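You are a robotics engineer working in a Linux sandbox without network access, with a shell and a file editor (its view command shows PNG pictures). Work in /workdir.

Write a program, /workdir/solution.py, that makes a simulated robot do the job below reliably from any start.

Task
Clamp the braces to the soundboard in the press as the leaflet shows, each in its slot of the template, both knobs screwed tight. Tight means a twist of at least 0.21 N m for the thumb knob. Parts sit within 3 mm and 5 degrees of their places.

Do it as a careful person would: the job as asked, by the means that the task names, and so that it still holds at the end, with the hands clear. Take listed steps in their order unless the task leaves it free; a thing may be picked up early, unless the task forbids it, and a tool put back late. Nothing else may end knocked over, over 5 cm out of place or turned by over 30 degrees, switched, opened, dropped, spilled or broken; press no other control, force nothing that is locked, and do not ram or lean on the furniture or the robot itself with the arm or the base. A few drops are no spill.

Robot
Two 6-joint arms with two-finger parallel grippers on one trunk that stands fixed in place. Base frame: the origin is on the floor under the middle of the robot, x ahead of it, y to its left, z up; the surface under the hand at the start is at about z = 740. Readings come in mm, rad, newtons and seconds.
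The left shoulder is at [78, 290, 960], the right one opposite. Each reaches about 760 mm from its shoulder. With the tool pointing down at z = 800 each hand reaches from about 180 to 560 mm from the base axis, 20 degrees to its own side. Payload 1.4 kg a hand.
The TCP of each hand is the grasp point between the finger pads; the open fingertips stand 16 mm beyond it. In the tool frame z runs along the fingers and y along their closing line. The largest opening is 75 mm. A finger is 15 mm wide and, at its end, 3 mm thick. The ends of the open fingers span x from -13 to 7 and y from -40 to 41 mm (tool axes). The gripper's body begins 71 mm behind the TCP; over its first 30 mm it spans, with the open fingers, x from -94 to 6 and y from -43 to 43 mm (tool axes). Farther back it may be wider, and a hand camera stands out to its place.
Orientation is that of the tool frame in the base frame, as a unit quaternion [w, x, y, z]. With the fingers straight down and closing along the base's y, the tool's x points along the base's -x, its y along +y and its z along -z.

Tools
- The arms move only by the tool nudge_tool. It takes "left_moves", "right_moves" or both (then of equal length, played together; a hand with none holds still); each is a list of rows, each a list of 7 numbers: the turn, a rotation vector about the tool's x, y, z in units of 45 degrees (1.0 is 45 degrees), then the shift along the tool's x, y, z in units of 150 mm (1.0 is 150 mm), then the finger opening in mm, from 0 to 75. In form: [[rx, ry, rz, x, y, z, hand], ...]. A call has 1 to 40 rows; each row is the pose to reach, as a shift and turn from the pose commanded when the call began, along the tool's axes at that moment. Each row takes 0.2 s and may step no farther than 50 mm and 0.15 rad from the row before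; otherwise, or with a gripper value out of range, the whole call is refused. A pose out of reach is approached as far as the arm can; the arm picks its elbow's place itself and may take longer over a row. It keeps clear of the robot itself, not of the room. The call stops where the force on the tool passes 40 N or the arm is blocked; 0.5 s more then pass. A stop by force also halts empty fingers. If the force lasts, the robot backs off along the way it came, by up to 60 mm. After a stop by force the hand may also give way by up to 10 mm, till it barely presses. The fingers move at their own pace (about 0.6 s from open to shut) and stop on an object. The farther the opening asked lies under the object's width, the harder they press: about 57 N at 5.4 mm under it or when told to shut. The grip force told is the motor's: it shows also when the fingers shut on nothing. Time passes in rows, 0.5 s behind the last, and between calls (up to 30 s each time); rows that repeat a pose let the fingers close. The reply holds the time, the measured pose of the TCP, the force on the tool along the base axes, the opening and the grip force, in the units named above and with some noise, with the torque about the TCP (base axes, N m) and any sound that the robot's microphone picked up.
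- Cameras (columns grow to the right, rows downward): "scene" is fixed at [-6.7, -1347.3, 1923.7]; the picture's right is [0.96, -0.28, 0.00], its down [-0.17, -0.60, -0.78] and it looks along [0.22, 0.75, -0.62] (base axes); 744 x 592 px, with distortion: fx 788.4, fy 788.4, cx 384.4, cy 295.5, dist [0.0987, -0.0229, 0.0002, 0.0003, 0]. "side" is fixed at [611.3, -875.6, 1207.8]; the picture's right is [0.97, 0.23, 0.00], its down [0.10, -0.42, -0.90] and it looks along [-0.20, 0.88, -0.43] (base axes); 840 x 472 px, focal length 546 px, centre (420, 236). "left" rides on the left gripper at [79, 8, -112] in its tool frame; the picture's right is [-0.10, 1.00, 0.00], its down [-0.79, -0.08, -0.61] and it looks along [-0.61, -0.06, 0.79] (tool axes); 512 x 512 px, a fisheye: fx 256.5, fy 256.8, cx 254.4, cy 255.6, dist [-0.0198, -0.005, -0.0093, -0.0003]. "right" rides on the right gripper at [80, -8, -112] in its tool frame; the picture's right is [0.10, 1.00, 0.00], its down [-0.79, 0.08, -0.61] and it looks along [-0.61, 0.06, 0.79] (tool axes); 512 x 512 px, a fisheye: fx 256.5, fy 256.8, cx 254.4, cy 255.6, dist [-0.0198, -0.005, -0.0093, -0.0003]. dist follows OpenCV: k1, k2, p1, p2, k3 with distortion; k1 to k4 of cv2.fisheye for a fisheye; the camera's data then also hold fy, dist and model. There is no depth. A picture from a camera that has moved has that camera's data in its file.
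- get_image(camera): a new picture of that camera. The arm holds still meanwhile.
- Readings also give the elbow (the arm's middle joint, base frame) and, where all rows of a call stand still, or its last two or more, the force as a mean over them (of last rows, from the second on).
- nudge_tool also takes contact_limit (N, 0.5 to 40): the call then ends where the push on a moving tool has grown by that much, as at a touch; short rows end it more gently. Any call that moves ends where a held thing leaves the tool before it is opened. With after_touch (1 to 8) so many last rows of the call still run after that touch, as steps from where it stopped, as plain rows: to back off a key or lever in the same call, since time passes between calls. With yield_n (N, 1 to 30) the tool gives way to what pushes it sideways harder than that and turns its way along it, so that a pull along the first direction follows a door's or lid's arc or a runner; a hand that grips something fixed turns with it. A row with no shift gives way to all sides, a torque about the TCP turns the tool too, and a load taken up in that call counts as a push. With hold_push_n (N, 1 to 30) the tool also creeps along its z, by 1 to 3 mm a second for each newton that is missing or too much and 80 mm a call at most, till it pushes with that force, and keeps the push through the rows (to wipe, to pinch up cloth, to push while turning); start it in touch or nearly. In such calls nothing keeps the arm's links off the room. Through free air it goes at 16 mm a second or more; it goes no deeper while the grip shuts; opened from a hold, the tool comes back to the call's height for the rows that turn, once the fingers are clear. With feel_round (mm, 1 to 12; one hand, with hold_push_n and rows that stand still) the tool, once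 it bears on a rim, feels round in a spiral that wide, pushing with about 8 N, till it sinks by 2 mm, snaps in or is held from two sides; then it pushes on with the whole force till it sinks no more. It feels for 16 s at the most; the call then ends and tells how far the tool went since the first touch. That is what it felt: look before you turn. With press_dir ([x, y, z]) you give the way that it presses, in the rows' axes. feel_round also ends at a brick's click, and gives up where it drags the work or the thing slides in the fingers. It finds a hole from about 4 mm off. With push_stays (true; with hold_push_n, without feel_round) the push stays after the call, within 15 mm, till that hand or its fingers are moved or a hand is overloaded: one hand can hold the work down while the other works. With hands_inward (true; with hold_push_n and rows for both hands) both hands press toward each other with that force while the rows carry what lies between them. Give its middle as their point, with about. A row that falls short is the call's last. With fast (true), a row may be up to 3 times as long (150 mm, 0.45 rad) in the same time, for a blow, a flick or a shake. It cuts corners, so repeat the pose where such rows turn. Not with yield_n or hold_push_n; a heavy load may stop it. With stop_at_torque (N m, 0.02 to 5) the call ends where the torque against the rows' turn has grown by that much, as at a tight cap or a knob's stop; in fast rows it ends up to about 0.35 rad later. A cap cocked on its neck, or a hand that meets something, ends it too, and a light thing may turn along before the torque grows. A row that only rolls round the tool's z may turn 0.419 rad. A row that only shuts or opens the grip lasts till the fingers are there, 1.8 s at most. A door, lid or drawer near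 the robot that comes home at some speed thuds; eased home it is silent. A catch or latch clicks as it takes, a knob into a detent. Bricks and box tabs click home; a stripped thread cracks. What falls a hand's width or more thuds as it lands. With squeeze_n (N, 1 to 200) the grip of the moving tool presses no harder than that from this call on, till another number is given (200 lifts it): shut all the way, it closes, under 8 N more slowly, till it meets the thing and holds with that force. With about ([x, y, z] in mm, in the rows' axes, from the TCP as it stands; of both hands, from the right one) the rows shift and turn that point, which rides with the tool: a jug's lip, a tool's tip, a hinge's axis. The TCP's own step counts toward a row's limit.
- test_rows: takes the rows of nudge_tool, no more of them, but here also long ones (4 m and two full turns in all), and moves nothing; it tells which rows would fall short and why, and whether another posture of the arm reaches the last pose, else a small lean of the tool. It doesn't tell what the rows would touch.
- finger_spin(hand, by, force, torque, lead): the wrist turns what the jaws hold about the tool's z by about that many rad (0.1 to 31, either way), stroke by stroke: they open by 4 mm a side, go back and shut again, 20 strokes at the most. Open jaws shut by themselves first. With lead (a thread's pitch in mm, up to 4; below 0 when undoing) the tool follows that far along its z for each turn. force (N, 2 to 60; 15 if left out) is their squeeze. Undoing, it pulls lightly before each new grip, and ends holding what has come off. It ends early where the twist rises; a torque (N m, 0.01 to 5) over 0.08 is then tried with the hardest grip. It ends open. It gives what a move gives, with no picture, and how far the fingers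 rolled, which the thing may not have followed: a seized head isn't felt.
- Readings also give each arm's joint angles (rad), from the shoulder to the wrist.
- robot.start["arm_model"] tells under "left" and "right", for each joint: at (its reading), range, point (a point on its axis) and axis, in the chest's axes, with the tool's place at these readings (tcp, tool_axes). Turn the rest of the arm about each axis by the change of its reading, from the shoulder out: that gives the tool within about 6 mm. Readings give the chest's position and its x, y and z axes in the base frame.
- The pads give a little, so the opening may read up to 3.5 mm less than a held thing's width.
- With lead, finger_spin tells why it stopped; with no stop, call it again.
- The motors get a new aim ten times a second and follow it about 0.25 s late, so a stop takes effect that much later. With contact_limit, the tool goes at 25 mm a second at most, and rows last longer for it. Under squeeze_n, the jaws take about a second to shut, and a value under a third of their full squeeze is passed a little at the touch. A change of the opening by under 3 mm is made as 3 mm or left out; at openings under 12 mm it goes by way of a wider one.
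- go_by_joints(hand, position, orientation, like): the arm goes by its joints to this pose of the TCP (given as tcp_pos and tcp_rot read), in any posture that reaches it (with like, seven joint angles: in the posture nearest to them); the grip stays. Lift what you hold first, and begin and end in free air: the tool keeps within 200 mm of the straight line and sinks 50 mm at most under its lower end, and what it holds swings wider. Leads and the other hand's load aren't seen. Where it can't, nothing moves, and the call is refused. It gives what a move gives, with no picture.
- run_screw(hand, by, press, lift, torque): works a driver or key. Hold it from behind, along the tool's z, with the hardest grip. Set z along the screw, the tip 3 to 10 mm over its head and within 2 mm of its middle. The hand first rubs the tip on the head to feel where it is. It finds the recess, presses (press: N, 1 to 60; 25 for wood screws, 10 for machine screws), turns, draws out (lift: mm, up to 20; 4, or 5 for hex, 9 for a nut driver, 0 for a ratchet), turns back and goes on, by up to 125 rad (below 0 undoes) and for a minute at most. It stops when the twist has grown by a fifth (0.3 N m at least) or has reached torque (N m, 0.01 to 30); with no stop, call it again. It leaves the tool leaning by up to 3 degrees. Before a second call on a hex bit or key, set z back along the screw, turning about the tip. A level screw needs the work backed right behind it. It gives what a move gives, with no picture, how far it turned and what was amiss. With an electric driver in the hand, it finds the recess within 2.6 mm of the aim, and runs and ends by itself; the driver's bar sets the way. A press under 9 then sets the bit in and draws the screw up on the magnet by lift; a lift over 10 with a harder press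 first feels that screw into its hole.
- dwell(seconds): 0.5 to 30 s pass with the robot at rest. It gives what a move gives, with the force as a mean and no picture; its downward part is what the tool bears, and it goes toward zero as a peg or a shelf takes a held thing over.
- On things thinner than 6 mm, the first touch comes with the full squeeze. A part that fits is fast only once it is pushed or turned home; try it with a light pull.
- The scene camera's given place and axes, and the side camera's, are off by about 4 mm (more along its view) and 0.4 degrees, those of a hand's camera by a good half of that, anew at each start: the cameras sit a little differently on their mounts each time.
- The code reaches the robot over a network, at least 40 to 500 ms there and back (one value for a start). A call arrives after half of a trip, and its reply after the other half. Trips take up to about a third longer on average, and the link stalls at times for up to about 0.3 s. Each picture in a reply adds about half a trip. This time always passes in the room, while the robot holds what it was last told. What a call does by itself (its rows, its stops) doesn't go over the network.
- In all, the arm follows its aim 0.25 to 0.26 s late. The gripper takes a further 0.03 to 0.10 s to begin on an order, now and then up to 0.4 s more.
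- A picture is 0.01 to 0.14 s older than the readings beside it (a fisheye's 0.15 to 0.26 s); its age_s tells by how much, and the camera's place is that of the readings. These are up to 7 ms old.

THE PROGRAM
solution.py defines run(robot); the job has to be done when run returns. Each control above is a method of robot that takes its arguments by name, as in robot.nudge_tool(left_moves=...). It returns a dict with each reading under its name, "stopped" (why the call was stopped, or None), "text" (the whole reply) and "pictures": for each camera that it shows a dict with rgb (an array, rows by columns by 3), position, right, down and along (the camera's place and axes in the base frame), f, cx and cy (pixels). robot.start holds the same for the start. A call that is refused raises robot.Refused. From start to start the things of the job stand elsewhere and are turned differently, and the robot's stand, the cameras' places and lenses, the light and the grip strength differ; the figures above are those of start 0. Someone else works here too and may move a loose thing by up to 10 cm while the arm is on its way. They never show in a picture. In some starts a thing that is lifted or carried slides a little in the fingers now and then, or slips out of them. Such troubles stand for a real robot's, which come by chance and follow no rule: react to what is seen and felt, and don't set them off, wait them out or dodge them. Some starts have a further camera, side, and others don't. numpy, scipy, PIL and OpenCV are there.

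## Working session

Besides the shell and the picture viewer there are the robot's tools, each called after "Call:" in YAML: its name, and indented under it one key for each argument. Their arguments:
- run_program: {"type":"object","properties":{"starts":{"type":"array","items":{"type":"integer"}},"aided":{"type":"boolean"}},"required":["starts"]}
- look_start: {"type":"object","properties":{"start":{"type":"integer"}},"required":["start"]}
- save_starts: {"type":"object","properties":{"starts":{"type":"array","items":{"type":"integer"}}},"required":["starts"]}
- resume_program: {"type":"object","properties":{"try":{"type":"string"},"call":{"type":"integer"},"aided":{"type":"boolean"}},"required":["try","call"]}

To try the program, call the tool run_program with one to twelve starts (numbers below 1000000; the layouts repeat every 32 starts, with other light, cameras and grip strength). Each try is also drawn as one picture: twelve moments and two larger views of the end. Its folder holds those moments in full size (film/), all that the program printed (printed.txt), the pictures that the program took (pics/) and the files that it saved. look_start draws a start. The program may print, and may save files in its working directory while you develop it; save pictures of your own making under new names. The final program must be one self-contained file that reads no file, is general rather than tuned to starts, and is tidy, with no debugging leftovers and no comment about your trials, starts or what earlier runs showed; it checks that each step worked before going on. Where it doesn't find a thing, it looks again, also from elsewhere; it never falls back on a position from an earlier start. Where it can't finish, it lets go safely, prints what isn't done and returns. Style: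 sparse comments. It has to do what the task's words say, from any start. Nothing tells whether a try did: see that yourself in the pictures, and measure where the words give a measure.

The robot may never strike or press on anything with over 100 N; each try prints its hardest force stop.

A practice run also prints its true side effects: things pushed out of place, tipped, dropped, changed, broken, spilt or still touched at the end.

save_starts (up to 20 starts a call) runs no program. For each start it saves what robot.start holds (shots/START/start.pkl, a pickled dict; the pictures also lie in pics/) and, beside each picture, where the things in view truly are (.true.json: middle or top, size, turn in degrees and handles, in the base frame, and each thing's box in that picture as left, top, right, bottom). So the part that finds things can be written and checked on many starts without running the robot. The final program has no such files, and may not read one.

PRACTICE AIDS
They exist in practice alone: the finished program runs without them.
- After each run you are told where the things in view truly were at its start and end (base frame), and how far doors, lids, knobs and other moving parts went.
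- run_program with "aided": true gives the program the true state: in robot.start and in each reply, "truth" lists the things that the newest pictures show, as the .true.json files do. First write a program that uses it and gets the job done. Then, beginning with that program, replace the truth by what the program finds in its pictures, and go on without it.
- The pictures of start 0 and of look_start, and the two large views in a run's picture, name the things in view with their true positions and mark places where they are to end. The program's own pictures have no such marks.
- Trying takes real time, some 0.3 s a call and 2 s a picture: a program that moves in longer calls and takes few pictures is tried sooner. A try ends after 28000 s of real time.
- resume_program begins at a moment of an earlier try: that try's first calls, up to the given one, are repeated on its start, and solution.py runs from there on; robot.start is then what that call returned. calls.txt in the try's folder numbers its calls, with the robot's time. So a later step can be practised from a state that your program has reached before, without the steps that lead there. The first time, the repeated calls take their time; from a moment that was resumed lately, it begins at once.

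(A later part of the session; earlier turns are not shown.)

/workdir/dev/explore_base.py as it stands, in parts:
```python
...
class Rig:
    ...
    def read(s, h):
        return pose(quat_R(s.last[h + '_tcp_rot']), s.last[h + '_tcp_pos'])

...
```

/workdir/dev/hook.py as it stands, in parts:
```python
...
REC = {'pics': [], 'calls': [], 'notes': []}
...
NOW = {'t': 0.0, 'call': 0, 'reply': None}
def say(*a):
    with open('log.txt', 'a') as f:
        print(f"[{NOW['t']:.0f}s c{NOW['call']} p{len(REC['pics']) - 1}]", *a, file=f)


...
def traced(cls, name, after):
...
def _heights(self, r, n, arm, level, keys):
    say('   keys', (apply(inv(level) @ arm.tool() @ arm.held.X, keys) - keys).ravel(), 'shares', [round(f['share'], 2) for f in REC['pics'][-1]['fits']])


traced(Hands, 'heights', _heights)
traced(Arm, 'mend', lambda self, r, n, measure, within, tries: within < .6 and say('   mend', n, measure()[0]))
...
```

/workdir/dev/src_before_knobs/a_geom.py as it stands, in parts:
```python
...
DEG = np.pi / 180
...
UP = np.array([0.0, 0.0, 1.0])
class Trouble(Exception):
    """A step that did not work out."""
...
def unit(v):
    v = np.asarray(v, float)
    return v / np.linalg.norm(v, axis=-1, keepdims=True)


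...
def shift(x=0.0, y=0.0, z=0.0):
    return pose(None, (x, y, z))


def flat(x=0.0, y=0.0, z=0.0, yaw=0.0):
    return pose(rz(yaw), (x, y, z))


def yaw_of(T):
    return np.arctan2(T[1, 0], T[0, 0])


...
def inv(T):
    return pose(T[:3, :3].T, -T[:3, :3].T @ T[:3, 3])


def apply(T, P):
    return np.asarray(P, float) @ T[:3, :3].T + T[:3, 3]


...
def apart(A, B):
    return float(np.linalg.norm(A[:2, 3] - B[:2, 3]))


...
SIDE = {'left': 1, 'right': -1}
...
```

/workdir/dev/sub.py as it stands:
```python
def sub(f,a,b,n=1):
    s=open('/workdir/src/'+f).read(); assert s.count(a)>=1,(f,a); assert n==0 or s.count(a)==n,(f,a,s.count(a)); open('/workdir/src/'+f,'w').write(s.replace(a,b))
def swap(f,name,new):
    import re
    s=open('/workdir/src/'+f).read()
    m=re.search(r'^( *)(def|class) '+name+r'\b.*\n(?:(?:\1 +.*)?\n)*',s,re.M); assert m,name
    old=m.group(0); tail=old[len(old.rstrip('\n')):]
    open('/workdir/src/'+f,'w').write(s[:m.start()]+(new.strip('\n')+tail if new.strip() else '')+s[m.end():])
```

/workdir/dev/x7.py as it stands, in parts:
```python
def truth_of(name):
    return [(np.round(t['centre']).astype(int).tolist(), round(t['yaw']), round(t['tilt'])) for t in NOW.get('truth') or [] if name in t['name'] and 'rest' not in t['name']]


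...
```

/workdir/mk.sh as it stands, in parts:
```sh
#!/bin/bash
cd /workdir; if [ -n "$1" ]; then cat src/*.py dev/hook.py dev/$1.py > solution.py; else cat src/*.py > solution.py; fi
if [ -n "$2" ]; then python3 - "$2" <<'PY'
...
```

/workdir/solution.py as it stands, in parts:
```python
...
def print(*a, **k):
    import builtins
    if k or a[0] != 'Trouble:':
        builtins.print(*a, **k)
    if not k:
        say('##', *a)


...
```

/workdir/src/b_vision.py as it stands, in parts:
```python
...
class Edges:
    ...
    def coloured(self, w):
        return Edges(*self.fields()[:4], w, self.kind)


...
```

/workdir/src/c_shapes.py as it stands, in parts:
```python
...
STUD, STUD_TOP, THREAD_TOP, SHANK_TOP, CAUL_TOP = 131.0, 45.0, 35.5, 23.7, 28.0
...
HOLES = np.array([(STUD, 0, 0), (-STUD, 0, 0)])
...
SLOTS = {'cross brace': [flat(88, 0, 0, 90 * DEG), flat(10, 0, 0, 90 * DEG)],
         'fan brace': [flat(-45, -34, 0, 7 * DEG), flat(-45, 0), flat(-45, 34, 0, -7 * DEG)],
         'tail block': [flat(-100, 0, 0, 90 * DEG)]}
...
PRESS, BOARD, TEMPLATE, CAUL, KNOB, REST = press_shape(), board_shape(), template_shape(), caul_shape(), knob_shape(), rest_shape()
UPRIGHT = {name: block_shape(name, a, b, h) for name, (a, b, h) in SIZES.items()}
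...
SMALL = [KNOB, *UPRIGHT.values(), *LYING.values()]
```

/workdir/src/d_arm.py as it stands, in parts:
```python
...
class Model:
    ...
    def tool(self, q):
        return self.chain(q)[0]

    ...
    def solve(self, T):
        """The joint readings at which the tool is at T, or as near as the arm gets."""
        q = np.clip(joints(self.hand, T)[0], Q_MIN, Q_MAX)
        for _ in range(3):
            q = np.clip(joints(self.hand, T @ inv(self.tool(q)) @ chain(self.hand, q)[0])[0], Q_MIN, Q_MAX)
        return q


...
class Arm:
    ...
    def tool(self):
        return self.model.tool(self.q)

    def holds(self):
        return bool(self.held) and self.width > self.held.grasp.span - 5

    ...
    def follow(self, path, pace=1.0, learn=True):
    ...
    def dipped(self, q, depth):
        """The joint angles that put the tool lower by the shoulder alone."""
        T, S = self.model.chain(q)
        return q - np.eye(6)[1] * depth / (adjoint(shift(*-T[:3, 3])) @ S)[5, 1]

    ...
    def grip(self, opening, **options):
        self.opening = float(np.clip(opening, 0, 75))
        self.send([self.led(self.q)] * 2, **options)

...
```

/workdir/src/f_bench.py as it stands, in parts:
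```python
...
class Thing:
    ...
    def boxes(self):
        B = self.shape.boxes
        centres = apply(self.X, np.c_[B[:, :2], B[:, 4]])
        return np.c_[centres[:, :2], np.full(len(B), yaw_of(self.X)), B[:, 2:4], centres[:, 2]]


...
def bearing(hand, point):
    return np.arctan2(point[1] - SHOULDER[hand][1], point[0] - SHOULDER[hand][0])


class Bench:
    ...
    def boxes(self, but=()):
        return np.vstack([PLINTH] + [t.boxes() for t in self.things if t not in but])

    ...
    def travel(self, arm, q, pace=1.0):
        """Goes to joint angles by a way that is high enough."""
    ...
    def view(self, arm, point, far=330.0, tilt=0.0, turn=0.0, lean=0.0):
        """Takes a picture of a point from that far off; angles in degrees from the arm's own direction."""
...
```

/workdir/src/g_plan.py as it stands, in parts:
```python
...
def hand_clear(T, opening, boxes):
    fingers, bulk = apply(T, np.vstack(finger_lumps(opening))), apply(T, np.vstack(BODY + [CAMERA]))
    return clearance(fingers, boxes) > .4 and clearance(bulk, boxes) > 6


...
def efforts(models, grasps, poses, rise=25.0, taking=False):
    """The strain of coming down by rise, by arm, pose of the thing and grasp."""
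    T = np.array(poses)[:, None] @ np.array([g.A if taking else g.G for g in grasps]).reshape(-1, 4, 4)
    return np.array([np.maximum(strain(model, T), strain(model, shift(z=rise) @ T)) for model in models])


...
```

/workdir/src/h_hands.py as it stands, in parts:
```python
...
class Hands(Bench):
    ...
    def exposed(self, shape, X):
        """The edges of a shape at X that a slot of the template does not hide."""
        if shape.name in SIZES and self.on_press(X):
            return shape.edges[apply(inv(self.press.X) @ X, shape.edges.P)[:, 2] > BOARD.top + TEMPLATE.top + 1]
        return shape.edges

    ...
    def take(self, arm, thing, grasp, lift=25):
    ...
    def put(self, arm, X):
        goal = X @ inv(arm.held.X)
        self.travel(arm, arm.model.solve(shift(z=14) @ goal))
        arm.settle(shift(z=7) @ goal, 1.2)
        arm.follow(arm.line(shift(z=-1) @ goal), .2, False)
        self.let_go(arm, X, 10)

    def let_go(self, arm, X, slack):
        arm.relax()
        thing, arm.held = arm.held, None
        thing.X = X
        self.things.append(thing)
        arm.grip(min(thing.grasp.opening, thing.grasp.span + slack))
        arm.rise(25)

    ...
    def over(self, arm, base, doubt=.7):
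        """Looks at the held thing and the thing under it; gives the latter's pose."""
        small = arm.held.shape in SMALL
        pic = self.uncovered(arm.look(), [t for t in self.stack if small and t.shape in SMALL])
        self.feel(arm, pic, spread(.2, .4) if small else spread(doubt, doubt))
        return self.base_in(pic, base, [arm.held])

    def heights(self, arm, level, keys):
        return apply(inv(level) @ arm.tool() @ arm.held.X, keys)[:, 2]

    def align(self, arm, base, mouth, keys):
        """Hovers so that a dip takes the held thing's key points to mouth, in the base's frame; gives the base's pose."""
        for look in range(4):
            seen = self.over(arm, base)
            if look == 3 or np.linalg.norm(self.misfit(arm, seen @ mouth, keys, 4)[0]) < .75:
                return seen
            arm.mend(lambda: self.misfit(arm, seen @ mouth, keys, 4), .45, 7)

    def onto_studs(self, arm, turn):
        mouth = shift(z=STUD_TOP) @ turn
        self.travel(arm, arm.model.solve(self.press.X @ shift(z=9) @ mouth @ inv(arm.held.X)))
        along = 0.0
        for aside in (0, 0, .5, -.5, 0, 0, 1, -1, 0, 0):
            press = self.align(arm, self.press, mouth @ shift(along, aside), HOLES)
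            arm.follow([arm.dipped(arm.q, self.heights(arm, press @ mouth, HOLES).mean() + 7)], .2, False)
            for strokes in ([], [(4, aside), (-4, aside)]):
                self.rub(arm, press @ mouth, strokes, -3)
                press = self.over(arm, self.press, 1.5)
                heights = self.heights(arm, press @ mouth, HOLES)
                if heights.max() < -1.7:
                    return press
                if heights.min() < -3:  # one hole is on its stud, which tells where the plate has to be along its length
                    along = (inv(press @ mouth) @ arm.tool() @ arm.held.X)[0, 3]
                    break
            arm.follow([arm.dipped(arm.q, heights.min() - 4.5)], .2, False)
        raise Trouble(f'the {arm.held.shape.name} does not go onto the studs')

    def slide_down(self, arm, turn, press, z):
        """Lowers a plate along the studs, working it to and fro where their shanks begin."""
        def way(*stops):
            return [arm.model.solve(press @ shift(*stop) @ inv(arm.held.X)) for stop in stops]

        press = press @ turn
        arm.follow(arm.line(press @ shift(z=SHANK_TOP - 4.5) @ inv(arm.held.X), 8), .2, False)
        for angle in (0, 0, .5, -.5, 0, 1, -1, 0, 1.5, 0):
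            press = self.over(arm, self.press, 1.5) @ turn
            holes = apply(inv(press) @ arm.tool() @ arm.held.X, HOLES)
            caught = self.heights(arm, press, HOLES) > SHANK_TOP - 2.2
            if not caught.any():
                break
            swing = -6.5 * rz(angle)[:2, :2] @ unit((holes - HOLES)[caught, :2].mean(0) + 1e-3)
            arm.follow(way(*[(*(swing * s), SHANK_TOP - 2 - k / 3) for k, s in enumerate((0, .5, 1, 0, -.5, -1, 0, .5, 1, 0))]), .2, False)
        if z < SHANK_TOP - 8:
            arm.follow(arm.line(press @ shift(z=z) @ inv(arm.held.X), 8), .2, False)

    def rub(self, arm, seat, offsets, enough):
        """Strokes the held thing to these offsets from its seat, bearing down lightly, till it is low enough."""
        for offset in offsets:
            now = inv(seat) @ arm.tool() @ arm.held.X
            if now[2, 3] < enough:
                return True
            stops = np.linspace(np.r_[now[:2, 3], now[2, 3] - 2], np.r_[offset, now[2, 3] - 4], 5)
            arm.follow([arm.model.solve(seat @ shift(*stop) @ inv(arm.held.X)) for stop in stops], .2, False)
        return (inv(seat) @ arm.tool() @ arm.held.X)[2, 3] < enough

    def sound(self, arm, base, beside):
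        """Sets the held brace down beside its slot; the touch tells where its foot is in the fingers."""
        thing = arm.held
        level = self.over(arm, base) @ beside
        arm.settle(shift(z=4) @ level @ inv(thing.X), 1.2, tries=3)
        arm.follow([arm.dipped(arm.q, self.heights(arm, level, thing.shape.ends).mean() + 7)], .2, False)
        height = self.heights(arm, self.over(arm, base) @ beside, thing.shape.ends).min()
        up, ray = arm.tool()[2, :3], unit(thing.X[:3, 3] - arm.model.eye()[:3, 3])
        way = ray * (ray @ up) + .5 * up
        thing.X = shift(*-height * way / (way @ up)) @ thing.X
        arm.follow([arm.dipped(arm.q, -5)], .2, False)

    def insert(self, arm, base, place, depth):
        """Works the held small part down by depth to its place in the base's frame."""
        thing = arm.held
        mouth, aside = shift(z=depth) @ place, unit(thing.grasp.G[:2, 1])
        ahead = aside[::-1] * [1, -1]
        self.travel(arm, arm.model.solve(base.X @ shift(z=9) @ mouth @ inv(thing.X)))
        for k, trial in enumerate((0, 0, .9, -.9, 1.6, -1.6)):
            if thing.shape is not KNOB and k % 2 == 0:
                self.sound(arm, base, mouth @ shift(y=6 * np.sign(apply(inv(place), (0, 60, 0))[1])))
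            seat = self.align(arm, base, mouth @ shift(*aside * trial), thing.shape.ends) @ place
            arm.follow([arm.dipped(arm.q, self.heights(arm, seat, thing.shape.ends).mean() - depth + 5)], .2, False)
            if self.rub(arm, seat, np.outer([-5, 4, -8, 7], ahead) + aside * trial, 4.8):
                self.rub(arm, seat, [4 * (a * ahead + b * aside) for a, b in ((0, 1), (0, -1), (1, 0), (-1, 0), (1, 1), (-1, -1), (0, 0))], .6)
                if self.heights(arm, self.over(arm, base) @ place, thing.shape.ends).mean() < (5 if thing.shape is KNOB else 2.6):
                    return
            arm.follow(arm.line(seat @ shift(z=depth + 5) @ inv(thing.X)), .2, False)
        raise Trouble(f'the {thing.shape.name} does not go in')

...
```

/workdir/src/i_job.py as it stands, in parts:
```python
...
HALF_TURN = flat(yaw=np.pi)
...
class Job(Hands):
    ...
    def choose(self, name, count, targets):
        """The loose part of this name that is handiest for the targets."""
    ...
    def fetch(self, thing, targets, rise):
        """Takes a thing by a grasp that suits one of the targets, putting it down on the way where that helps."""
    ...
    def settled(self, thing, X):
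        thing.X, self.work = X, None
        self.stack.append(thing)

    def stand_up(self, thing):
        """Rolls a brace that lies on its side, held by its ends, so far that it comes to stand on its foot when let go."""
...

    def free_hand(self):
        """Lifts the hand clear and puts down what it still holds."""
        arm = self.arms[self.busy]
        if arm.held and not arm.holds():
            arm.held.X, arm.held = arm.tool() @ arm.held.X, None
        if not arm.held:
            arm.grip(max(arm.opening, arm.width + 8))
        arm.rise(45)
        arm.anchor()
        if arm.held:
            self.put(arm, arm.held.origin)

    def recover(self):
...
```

```bash
cd /workdir && cp -r src /tmp/src_0220 && python3 - <<'E'
exec(open('dev/sub.py').read())
swap('h_hands.py','onto_studs','''
    def onto_studs(self, arm, turn):
        """Dips the held plate onto the studs' tips; gives the press's pose once both holes are on."""
        def look():
            press = self.over(arm, self.press, 1.5)
            return press, self.offsets(arm, press @ mouth, HOLES)

        mouth, aim = shift(z=STUD_TOP) @ turn, np.zeros(2)
        self.travel(arm, arm.model.solve(self.press.X @ shift(z=9) @ mouth @ inv(arm.held.X)))
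        for aside in (0, 0, 0, .5, -.5, 0, 0, 1, -1, 0):
            press = self.align(arm, self.press, mouth @ shift(*aim + (0, aside)), HOLES)
            arm.follow([arm.dipped(arm.q, self.offsets(arm, press @ mouth, HOLES)[:, 2].mean() + 7)], .2, False)
            press, holes = look()
            if holes[:, 2].min() > -2.5:
                aim = np.clip(aim - .5 * np.clip(holes[:, :2].mean(0) - (0, aside), -2, 2), -2, 2)
                self.rub(arm, press @ mouth, [(4, aside, 0), (-4, aside, 0)], -3)
                press, holes = look()
            if holes[:, 2].min() < -2.5 and holes[:, 2].max() > -1.7:  # one hole is on: swing about it
                on = holes[:, 2].argmin()
                turns = np.array([1, -1, 1.6, -1.6]) * DEG * np.sign(holes[1 - on, 1] * HOLES[on, 0])
                self.rub(arm, press @ mouth, [(holes[on, 0], -HOLES[on, 0] * a, a) for a in turns], holes[:, 2].mean() - 4)
                press, holes = look()
            if holes[:, 2].max() < -1.7:
                return press
            arm.follow([arm.dipped(arm.q, holes[:, 2].min() - 4.5)], .2, False)
        raise Trouble(f'the {arm.held.shape.name} does not go onto the studs')
''')
swap('h_hands.py','heights','''
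    def offsets(self, arm, seat, keys):
        """How far key points of the held thing are from where they would be on the seat, in its axes."""
        return apply(inv(seat) @ arm.tool() @ arm.held.X, keys) - keys
''')
swap('h_hands.py','rub','''
    def rub(self, arm, seat, offsets, enough):
        """Strokes the held thing to these offsets (x, y, yaw) from its seat, bearing down lightly, till it is low enough."""
        for x, y, yaw in offsets:
            now = inv(seat) @ arm.tool() @ arm.held.X
            if now[2, 3] < enough:
                return True
            stops = np.linspace([*now[:3, 3] - 2 * UP, yaw_of(now) if yaw else 0], [x, y, now[2, 3] - 4, yaw], 5)
            arm.follow([arm.model.solve(seat @ flat(*stop) @ inv(arm.held.X)) for stop in stops], .2, False)
        return (inv(seat) @ arm.tool() @ arm.held.X)[2, 3] < enough
''')
sub('h_hands.py','''            holes = apply(inv(press) @ arm.tool() @ arm.held.X, HOLES)
            caught = self.heights(arm, press, HOLES) > SHANK_TOP - 2.2
''','''            holes = self.offsets(arm, press, HOLES)
            caught = holes[:, 2] > SHANK_TOP - 2.2
''')
sub('h_hands.py','unit((holes - HOLES)[caught, :2].mean(0) + 1e-3)','unit(holes[caught, :2].mean(0) + 1e-3)')
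sub('h_hands.py','self.heights(arm, level, thing.shape.ends).mean()','self.offsets(arm, level, thing.shape.ends)[:, 2].mean()')
sub('h_hands.py','self.heights(arm, self.over(arm, base) @ beside, thing.shape.ends).min()','self.offsets(arm, self.over(arm, base) @ beside, thing.shape.ends)[:, 2].min()')
sub('h_hands.py','self.heights(arm, seat, thing.shape.ends).mean()','self.offsets(arm, seat, thing.shape.ends)[:, 2].mean()')
sub('h_hands.py','self.heights(arm, self.over(arm, base) @ place, thing.shape.ends).mean()','self.offsets(arm, self.over(arm, base) @ place, thing.shape.ends)[:, 2].mean()')
sub('h_hands.py','''unit(thing.grasp.G[:2, 1])
        ahead = aside[::-1] * [1, -1]''','''unit(thing.grasp.G[:3, 1] * [1, 1, 0])
        ahead = np.cross(aside, UP)''')
sub('h_hands.py',"return shape.edges[apply(inv(self.press.X) @ X, shape.edges.P)[:, 2] > BOARD.top + TEMPLATE.top + 1]","return shape.edges[apply(inv(self.press.X) @ X, shape.edges.P)[:, 2] > BOARD.top + TEMPLATE.top + 1].coloured((0, 0, 0))")
sub('i_job.py','''        if arm.held:
            self.put(arm, arm.held.origin)
''','''        if arm.held:
            self.put(arm, self.spot_for(arm) if arm.held.shape in SMALL else arm.held.origin)
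''')
sub('i_job.py','''    def free_hand(self):''','''    def spot_for(self, arm):
        """A handy place on the mat for the small part that this arm holds."""
        thing, spots = arm.held, self.spots(arm.held)
        costs = efforts([arm.model], [thing.grasp], [*spots, thing.origin])[0, :-1, 0] + [apart(X, arm.tool()) / 300 for X in spots]
        free = (spots[k] for k in np.argsort(costs) if np.isfinite(costs[k]) and hand_clear(spots[k] @ thing.grasp.G, thing.grasp.opening, self.boxes()))
        return next(free, thing.origin)

    def free_hand(self):''')
s=open('dev/hook.py').read()
s=s.replace("""    say('   keys', (apply(inv(level) @ arm.tool() @ arm.held.X, keys) - keys).ravel(),""","""    say('   keys', r.ravel(),""").replace("traced(Hands, 'heights', _heights)","traced(Hands, 'offsets', _heights)")
open('dev/hook.py','w').write(s)
E
cat > dev/x10.py <<'E'


RNG = np.random.default_rng(int(time.time()))


def check_views(self, arm, X, tag, name):
    side = SIDE[arm.hand]
    for tilt, lean in ((20, 0), (25, np.clip(.6 * (-45 * side - bearing(arm.hand, X[:3, 3]) / DEG), -25, 25))):
        self.view(arm, X[:3, 3] + UP * 7, 215, tilt, 0, lean)
        REC['pics'][-1].update(tag=tag, name=name, X=X, template=self.plates[TEMPLATE].X, truth=NOW.get('truth'), stack=[(t.shape.name, t.X) for t in self.stack])
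    say('check', tag, [t for t in truth_of(name) if t[0][2] > 758])


def set_brace(self, name, slot):
    template = self.plates[TEMPLATE]
    targets = [template.X @ slot, template.X @ slot @ HALF_TURN]
    thing = self.choose(name, len(SLOTS[name]), targets)
    while thing.shape is not UPRIGHT[name]:
        thing = self.stand_up(thing)
    arm, X = self.fetch(thing, targets, 20)
    if RNG.random() < .6 and not hasattr(thing, 'misplaced'):
        thing.misplaced = True
        self.put(arm, X @ flat(RNG.uniform(-6, 6), RNG.choice([-1, 1]) * RNG.uniform(1.5, 7), 7, RNG.uniform(-5, 5) * DEG))
        check_views(self, arm, X, 'top', name)
        self.take(arm, thing, thing.grasp)
    place = inv(template.X) @ X
    self.insert(arm, template, place, TEMPLATE.top)
    self.let_go(arm, X, 8)
    arm.grip(75)
    check_views(self, arm, X, 'in', name)
    self.settled(thing, X)


Job.set_brace = set_brace
LAST = 10
E
./mk.sh x10
```

```text
1974 solution.py
```

```bash
cd /workdir && head -12 dev/x7.py; wc -l dev/x7.py dev/hook.py; grep -n "^def run" dev/hook.py dev/x7.py
```

```text
def truth_of(name):
    return [(np.round(t['centre']).astype(int).tolist(), round(t['yaw']), round(t['tilt'])) for t in NOW.get('truth') or [] if name in t['name'] and 'rest' not in t['name']]


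traced(Hands, 'proud', lambda self, r, n, arm, thing, *a: say('proud', thing.shape.name, r, [round(f['share'], 2) for f in REC['pics'][-1]['fits']], [t for t in truth_of(thing.shape.name) if t[0][2] > 758]))
traced(Hands, 'turn_knob', lambda self, r, n, arm, seat, grasp, start, end, step, idle: say('   stroke', arm.hand, grasp.tilt, round(start / DEG), round(end / DEG), f'most {r:.2f} idle {np.median(idle):.2f} calls {n}'))
traced(Job, 'find_again', lambda self, r, n, thing: say('again', thing.shape.name, untwist(thing.X), truth_of(thing.shape.name)))


def print(*a, **k):
  61 dev/x7.py
 168 dev/hook.py
 229 total
dev/x7.py:20:def run(robot):
```

```bash
cd /workdir && cat > mk.sh <<'E'
#!/bin/bash
# mk.sh [x7[,more]] [checkpoint]
cd /workdir; cat src/*.py > solution.py
if [ -n "$1" ]; then cat dev/hook.py >> solution.py; for f in ${1//,/ }; do cat dev/$f.py >> solution.py; done; fi
if [ -n "$2" ]; then python3 - "$2" <<'PY'
import sys,zlib,base64,pickle
d=open('runs/'+sys.argv[1],'rb').read(); print('resume at call',pickle.loads(d)[0])
open('solution.py','a').write('\nSTATE = %r\n'%base64.b64encode(zlib.compress(d)))
PY
fi
python3 -m py_compile solution.py && wc -l solution.py
python3 -m pyflakes solution.py 2>/dev/null | head
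E
./mk.sh x7,x10 031_start2/ck_2.pkl; echo "LAST = 5" >> solution.py
```

```text
resume at call 36
2037 solution.py
```

Call:
resume_program:
  try: "031_start2"
  call: 36
  aided: true

```text
start 2: the program ran to its end; ended at 277 s after 125 calls; force stops 0; side effects: none; picture: runs/032_start2/film.png
truly, at the start (base frame, mm): spruce soundboard middle [343.0, 318.0, 765.0], turned 178.0 degrees; orange template middle [410.0, -219.0, 767.0], turned 180.0 degrees; cross brace middle [622.0, -290.0, 748.0], turned 20.0 degrees; cross brace middle [237.0, -64.0, 748.0], turned 93.0 degrees; tail block middle [284.0, -465.0, 748.0], turned 162.0 degrees; fan brace middle [498.0, -524.0, 748.0], turned -139.0 degrees; fan brace middle [422.0, -455.0, 748.0], turned -165.0 degrees; fan brace middle [483.0, -299.0, 748.0], turned -177.0 degrees; clear caul middle [319.0, 37.0, 757.0], turned -87.0 degrees; thumb knob middle [578.0, 394.0, 748.0], turned -170.0 degrees; thumb knob middle [471.0, 542.0, 748.0], turned 97.0 degrees; press base middle [485.0, 40.0, 774.0], turned -90.0 degrees; soundboard rest middle [328.0, 319.0, 752.0], turned -92.0 degrees; brace holder middle [404.0, -352.0, 743.0], turned -90.0 degrees; template rest middle [395.0, -218.0, 752.0], turned -90.0 degrees; leaflet middle [736.0, -19.0, 873.0], turned -99.0 degrees
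truly, at the end (base frame, mm): spruce soundboard middle [486.0, 39.0, 765.0], turned -90.0 degrees; orange template middle [485.0, 40.0, 770.0], turned -90.0 degrees; cross brace middle [622.0, -290.0, 748.0], turned 20.0 degrees; cross brace middle [484.0, 128.0, 774.0], turned 180.0 degrees; tail block middle [284.0, -465.0, 748.0], turned 162.0 degrees; fan brace middle [498.0, -524.0, 748.0], turned -139.0 degrees; fan brace middle [422.0, -455.0, 748.0], turned -165.0 degrees; fan brace middle [483.0, -299.0, 748.0], turned -177.0 degrees; clear caul middle [331.0, 99.0, 757.0], turned -88.0 degrees; thumb knob middle [578.0, 394.0, 748.0], turned -170.0 degrees; thumb knob middle [471.0, 542.0, 748.0], turned 97.0 degrees; soundboard rest middle [329.0, 319.0, 752.0], turned -92.0 degrees; brace holder middle [404.0, -352.0, 743.0], turned -90.0 degrees; template rest middle [395.0, -218.0, 752.0], turned -90.0 degrees
left: [] real 156
```

```bash
cd /workdir && cat runs/032_start2/log.txt | cut -c1-170 | grep -v mend | tail -22; ./mk.sh x7,x10
```

```text
[153s c86 p14]    keys [ 0.31 -0.3  20.21  0.32  0.34 21.26] shares [0.96, 0.96, 0.96, 0.48, 0.82]
[162s c92 p15] proud template [0.11 0.31] [0.97, 0.96, 0.23, 0.24, 0.19] [([486, 40, 770], -90, 0)]
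[162s c92 p15] done the template real 68
[167s c94 p16] scan [ 330 -250] ['cros16@234,-66 0.84', 'fan 16@503,-526 0.74', 'fan 16@424,-458 0.72', 'tail16@285,-469 0.63']
[170s c96 p17] scan [ 500 -250] ['cros16@623,-288 0.83', 'fan 16@483,-298 0.81']
[173s c98 p18] scan [234. -66.] ['cros16@233,-65 0.92']
[191s c106 p20] took @235,-81 lean 0 cross brace left tilt 5 [-15.     0.    10.93] span 9.0 width 8.0 calls 7
[205s c112 p20] put [  0.     0.     3.07 481.96 128.38 773.  ]
[209s c116 p22] check top [([487, 128, 778], 179, 5)]
[212s c118 p23] ## Trouble: the cross brace is not where it was
[217s c121 p23] again cross brace [  0.     0.     3.07 481.96 128.38 773.  ] [([622, -290, 748], 20, 0), ([487, 128, 778], 179, 5)]
[229s c129 p25] took @479,129 lean 0 cross brace left tilt 15 [ 0.    0.   11.73] span 9.0 width 8.0 calls 8
[236s c134 p26]    keys [-0.54  0.25  7.25 -0.54  0.17  7.38] shares [0.33, 0.37, 0.48, 0.44, 0.93]
[238s c136 p27]    keys [-2.43 -1.61  3.86 -2.43 -1.58  3.99] shares [0.61, 0.85, 0.88, 0.52, 0.93]
[241s c137 p27]    sound [-0.79 -0.14  4.21]
[251s c146 p29]    keys [-0.94  0.99 11.15 -0.94  0.35 10.56] shares [0.92, 0.87, 0.9, 0.53, 0.94]
[254s c147 p29]    rub True [ 0.1 -0.5  1.1]: [ 0.1 -0.5  1.1]
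[257s c148 p29]    rub True [ 0.1 -0.5  1.1]: [-0.9 -1.4  0.1]
[257s c149 p30]    keys [-0.23  0.35  0.17 -0.23  0.94  0.24] shares [0.42, 0.6, 0.51, 0.39, 0.95]
[268s c157 p32] check in [([484, 128, 774], 180, 0)]
[268s c157 p32] done cross brace 1 real 152
[277s c161 p32] ## left: [] real 156
2035 solution.py
```

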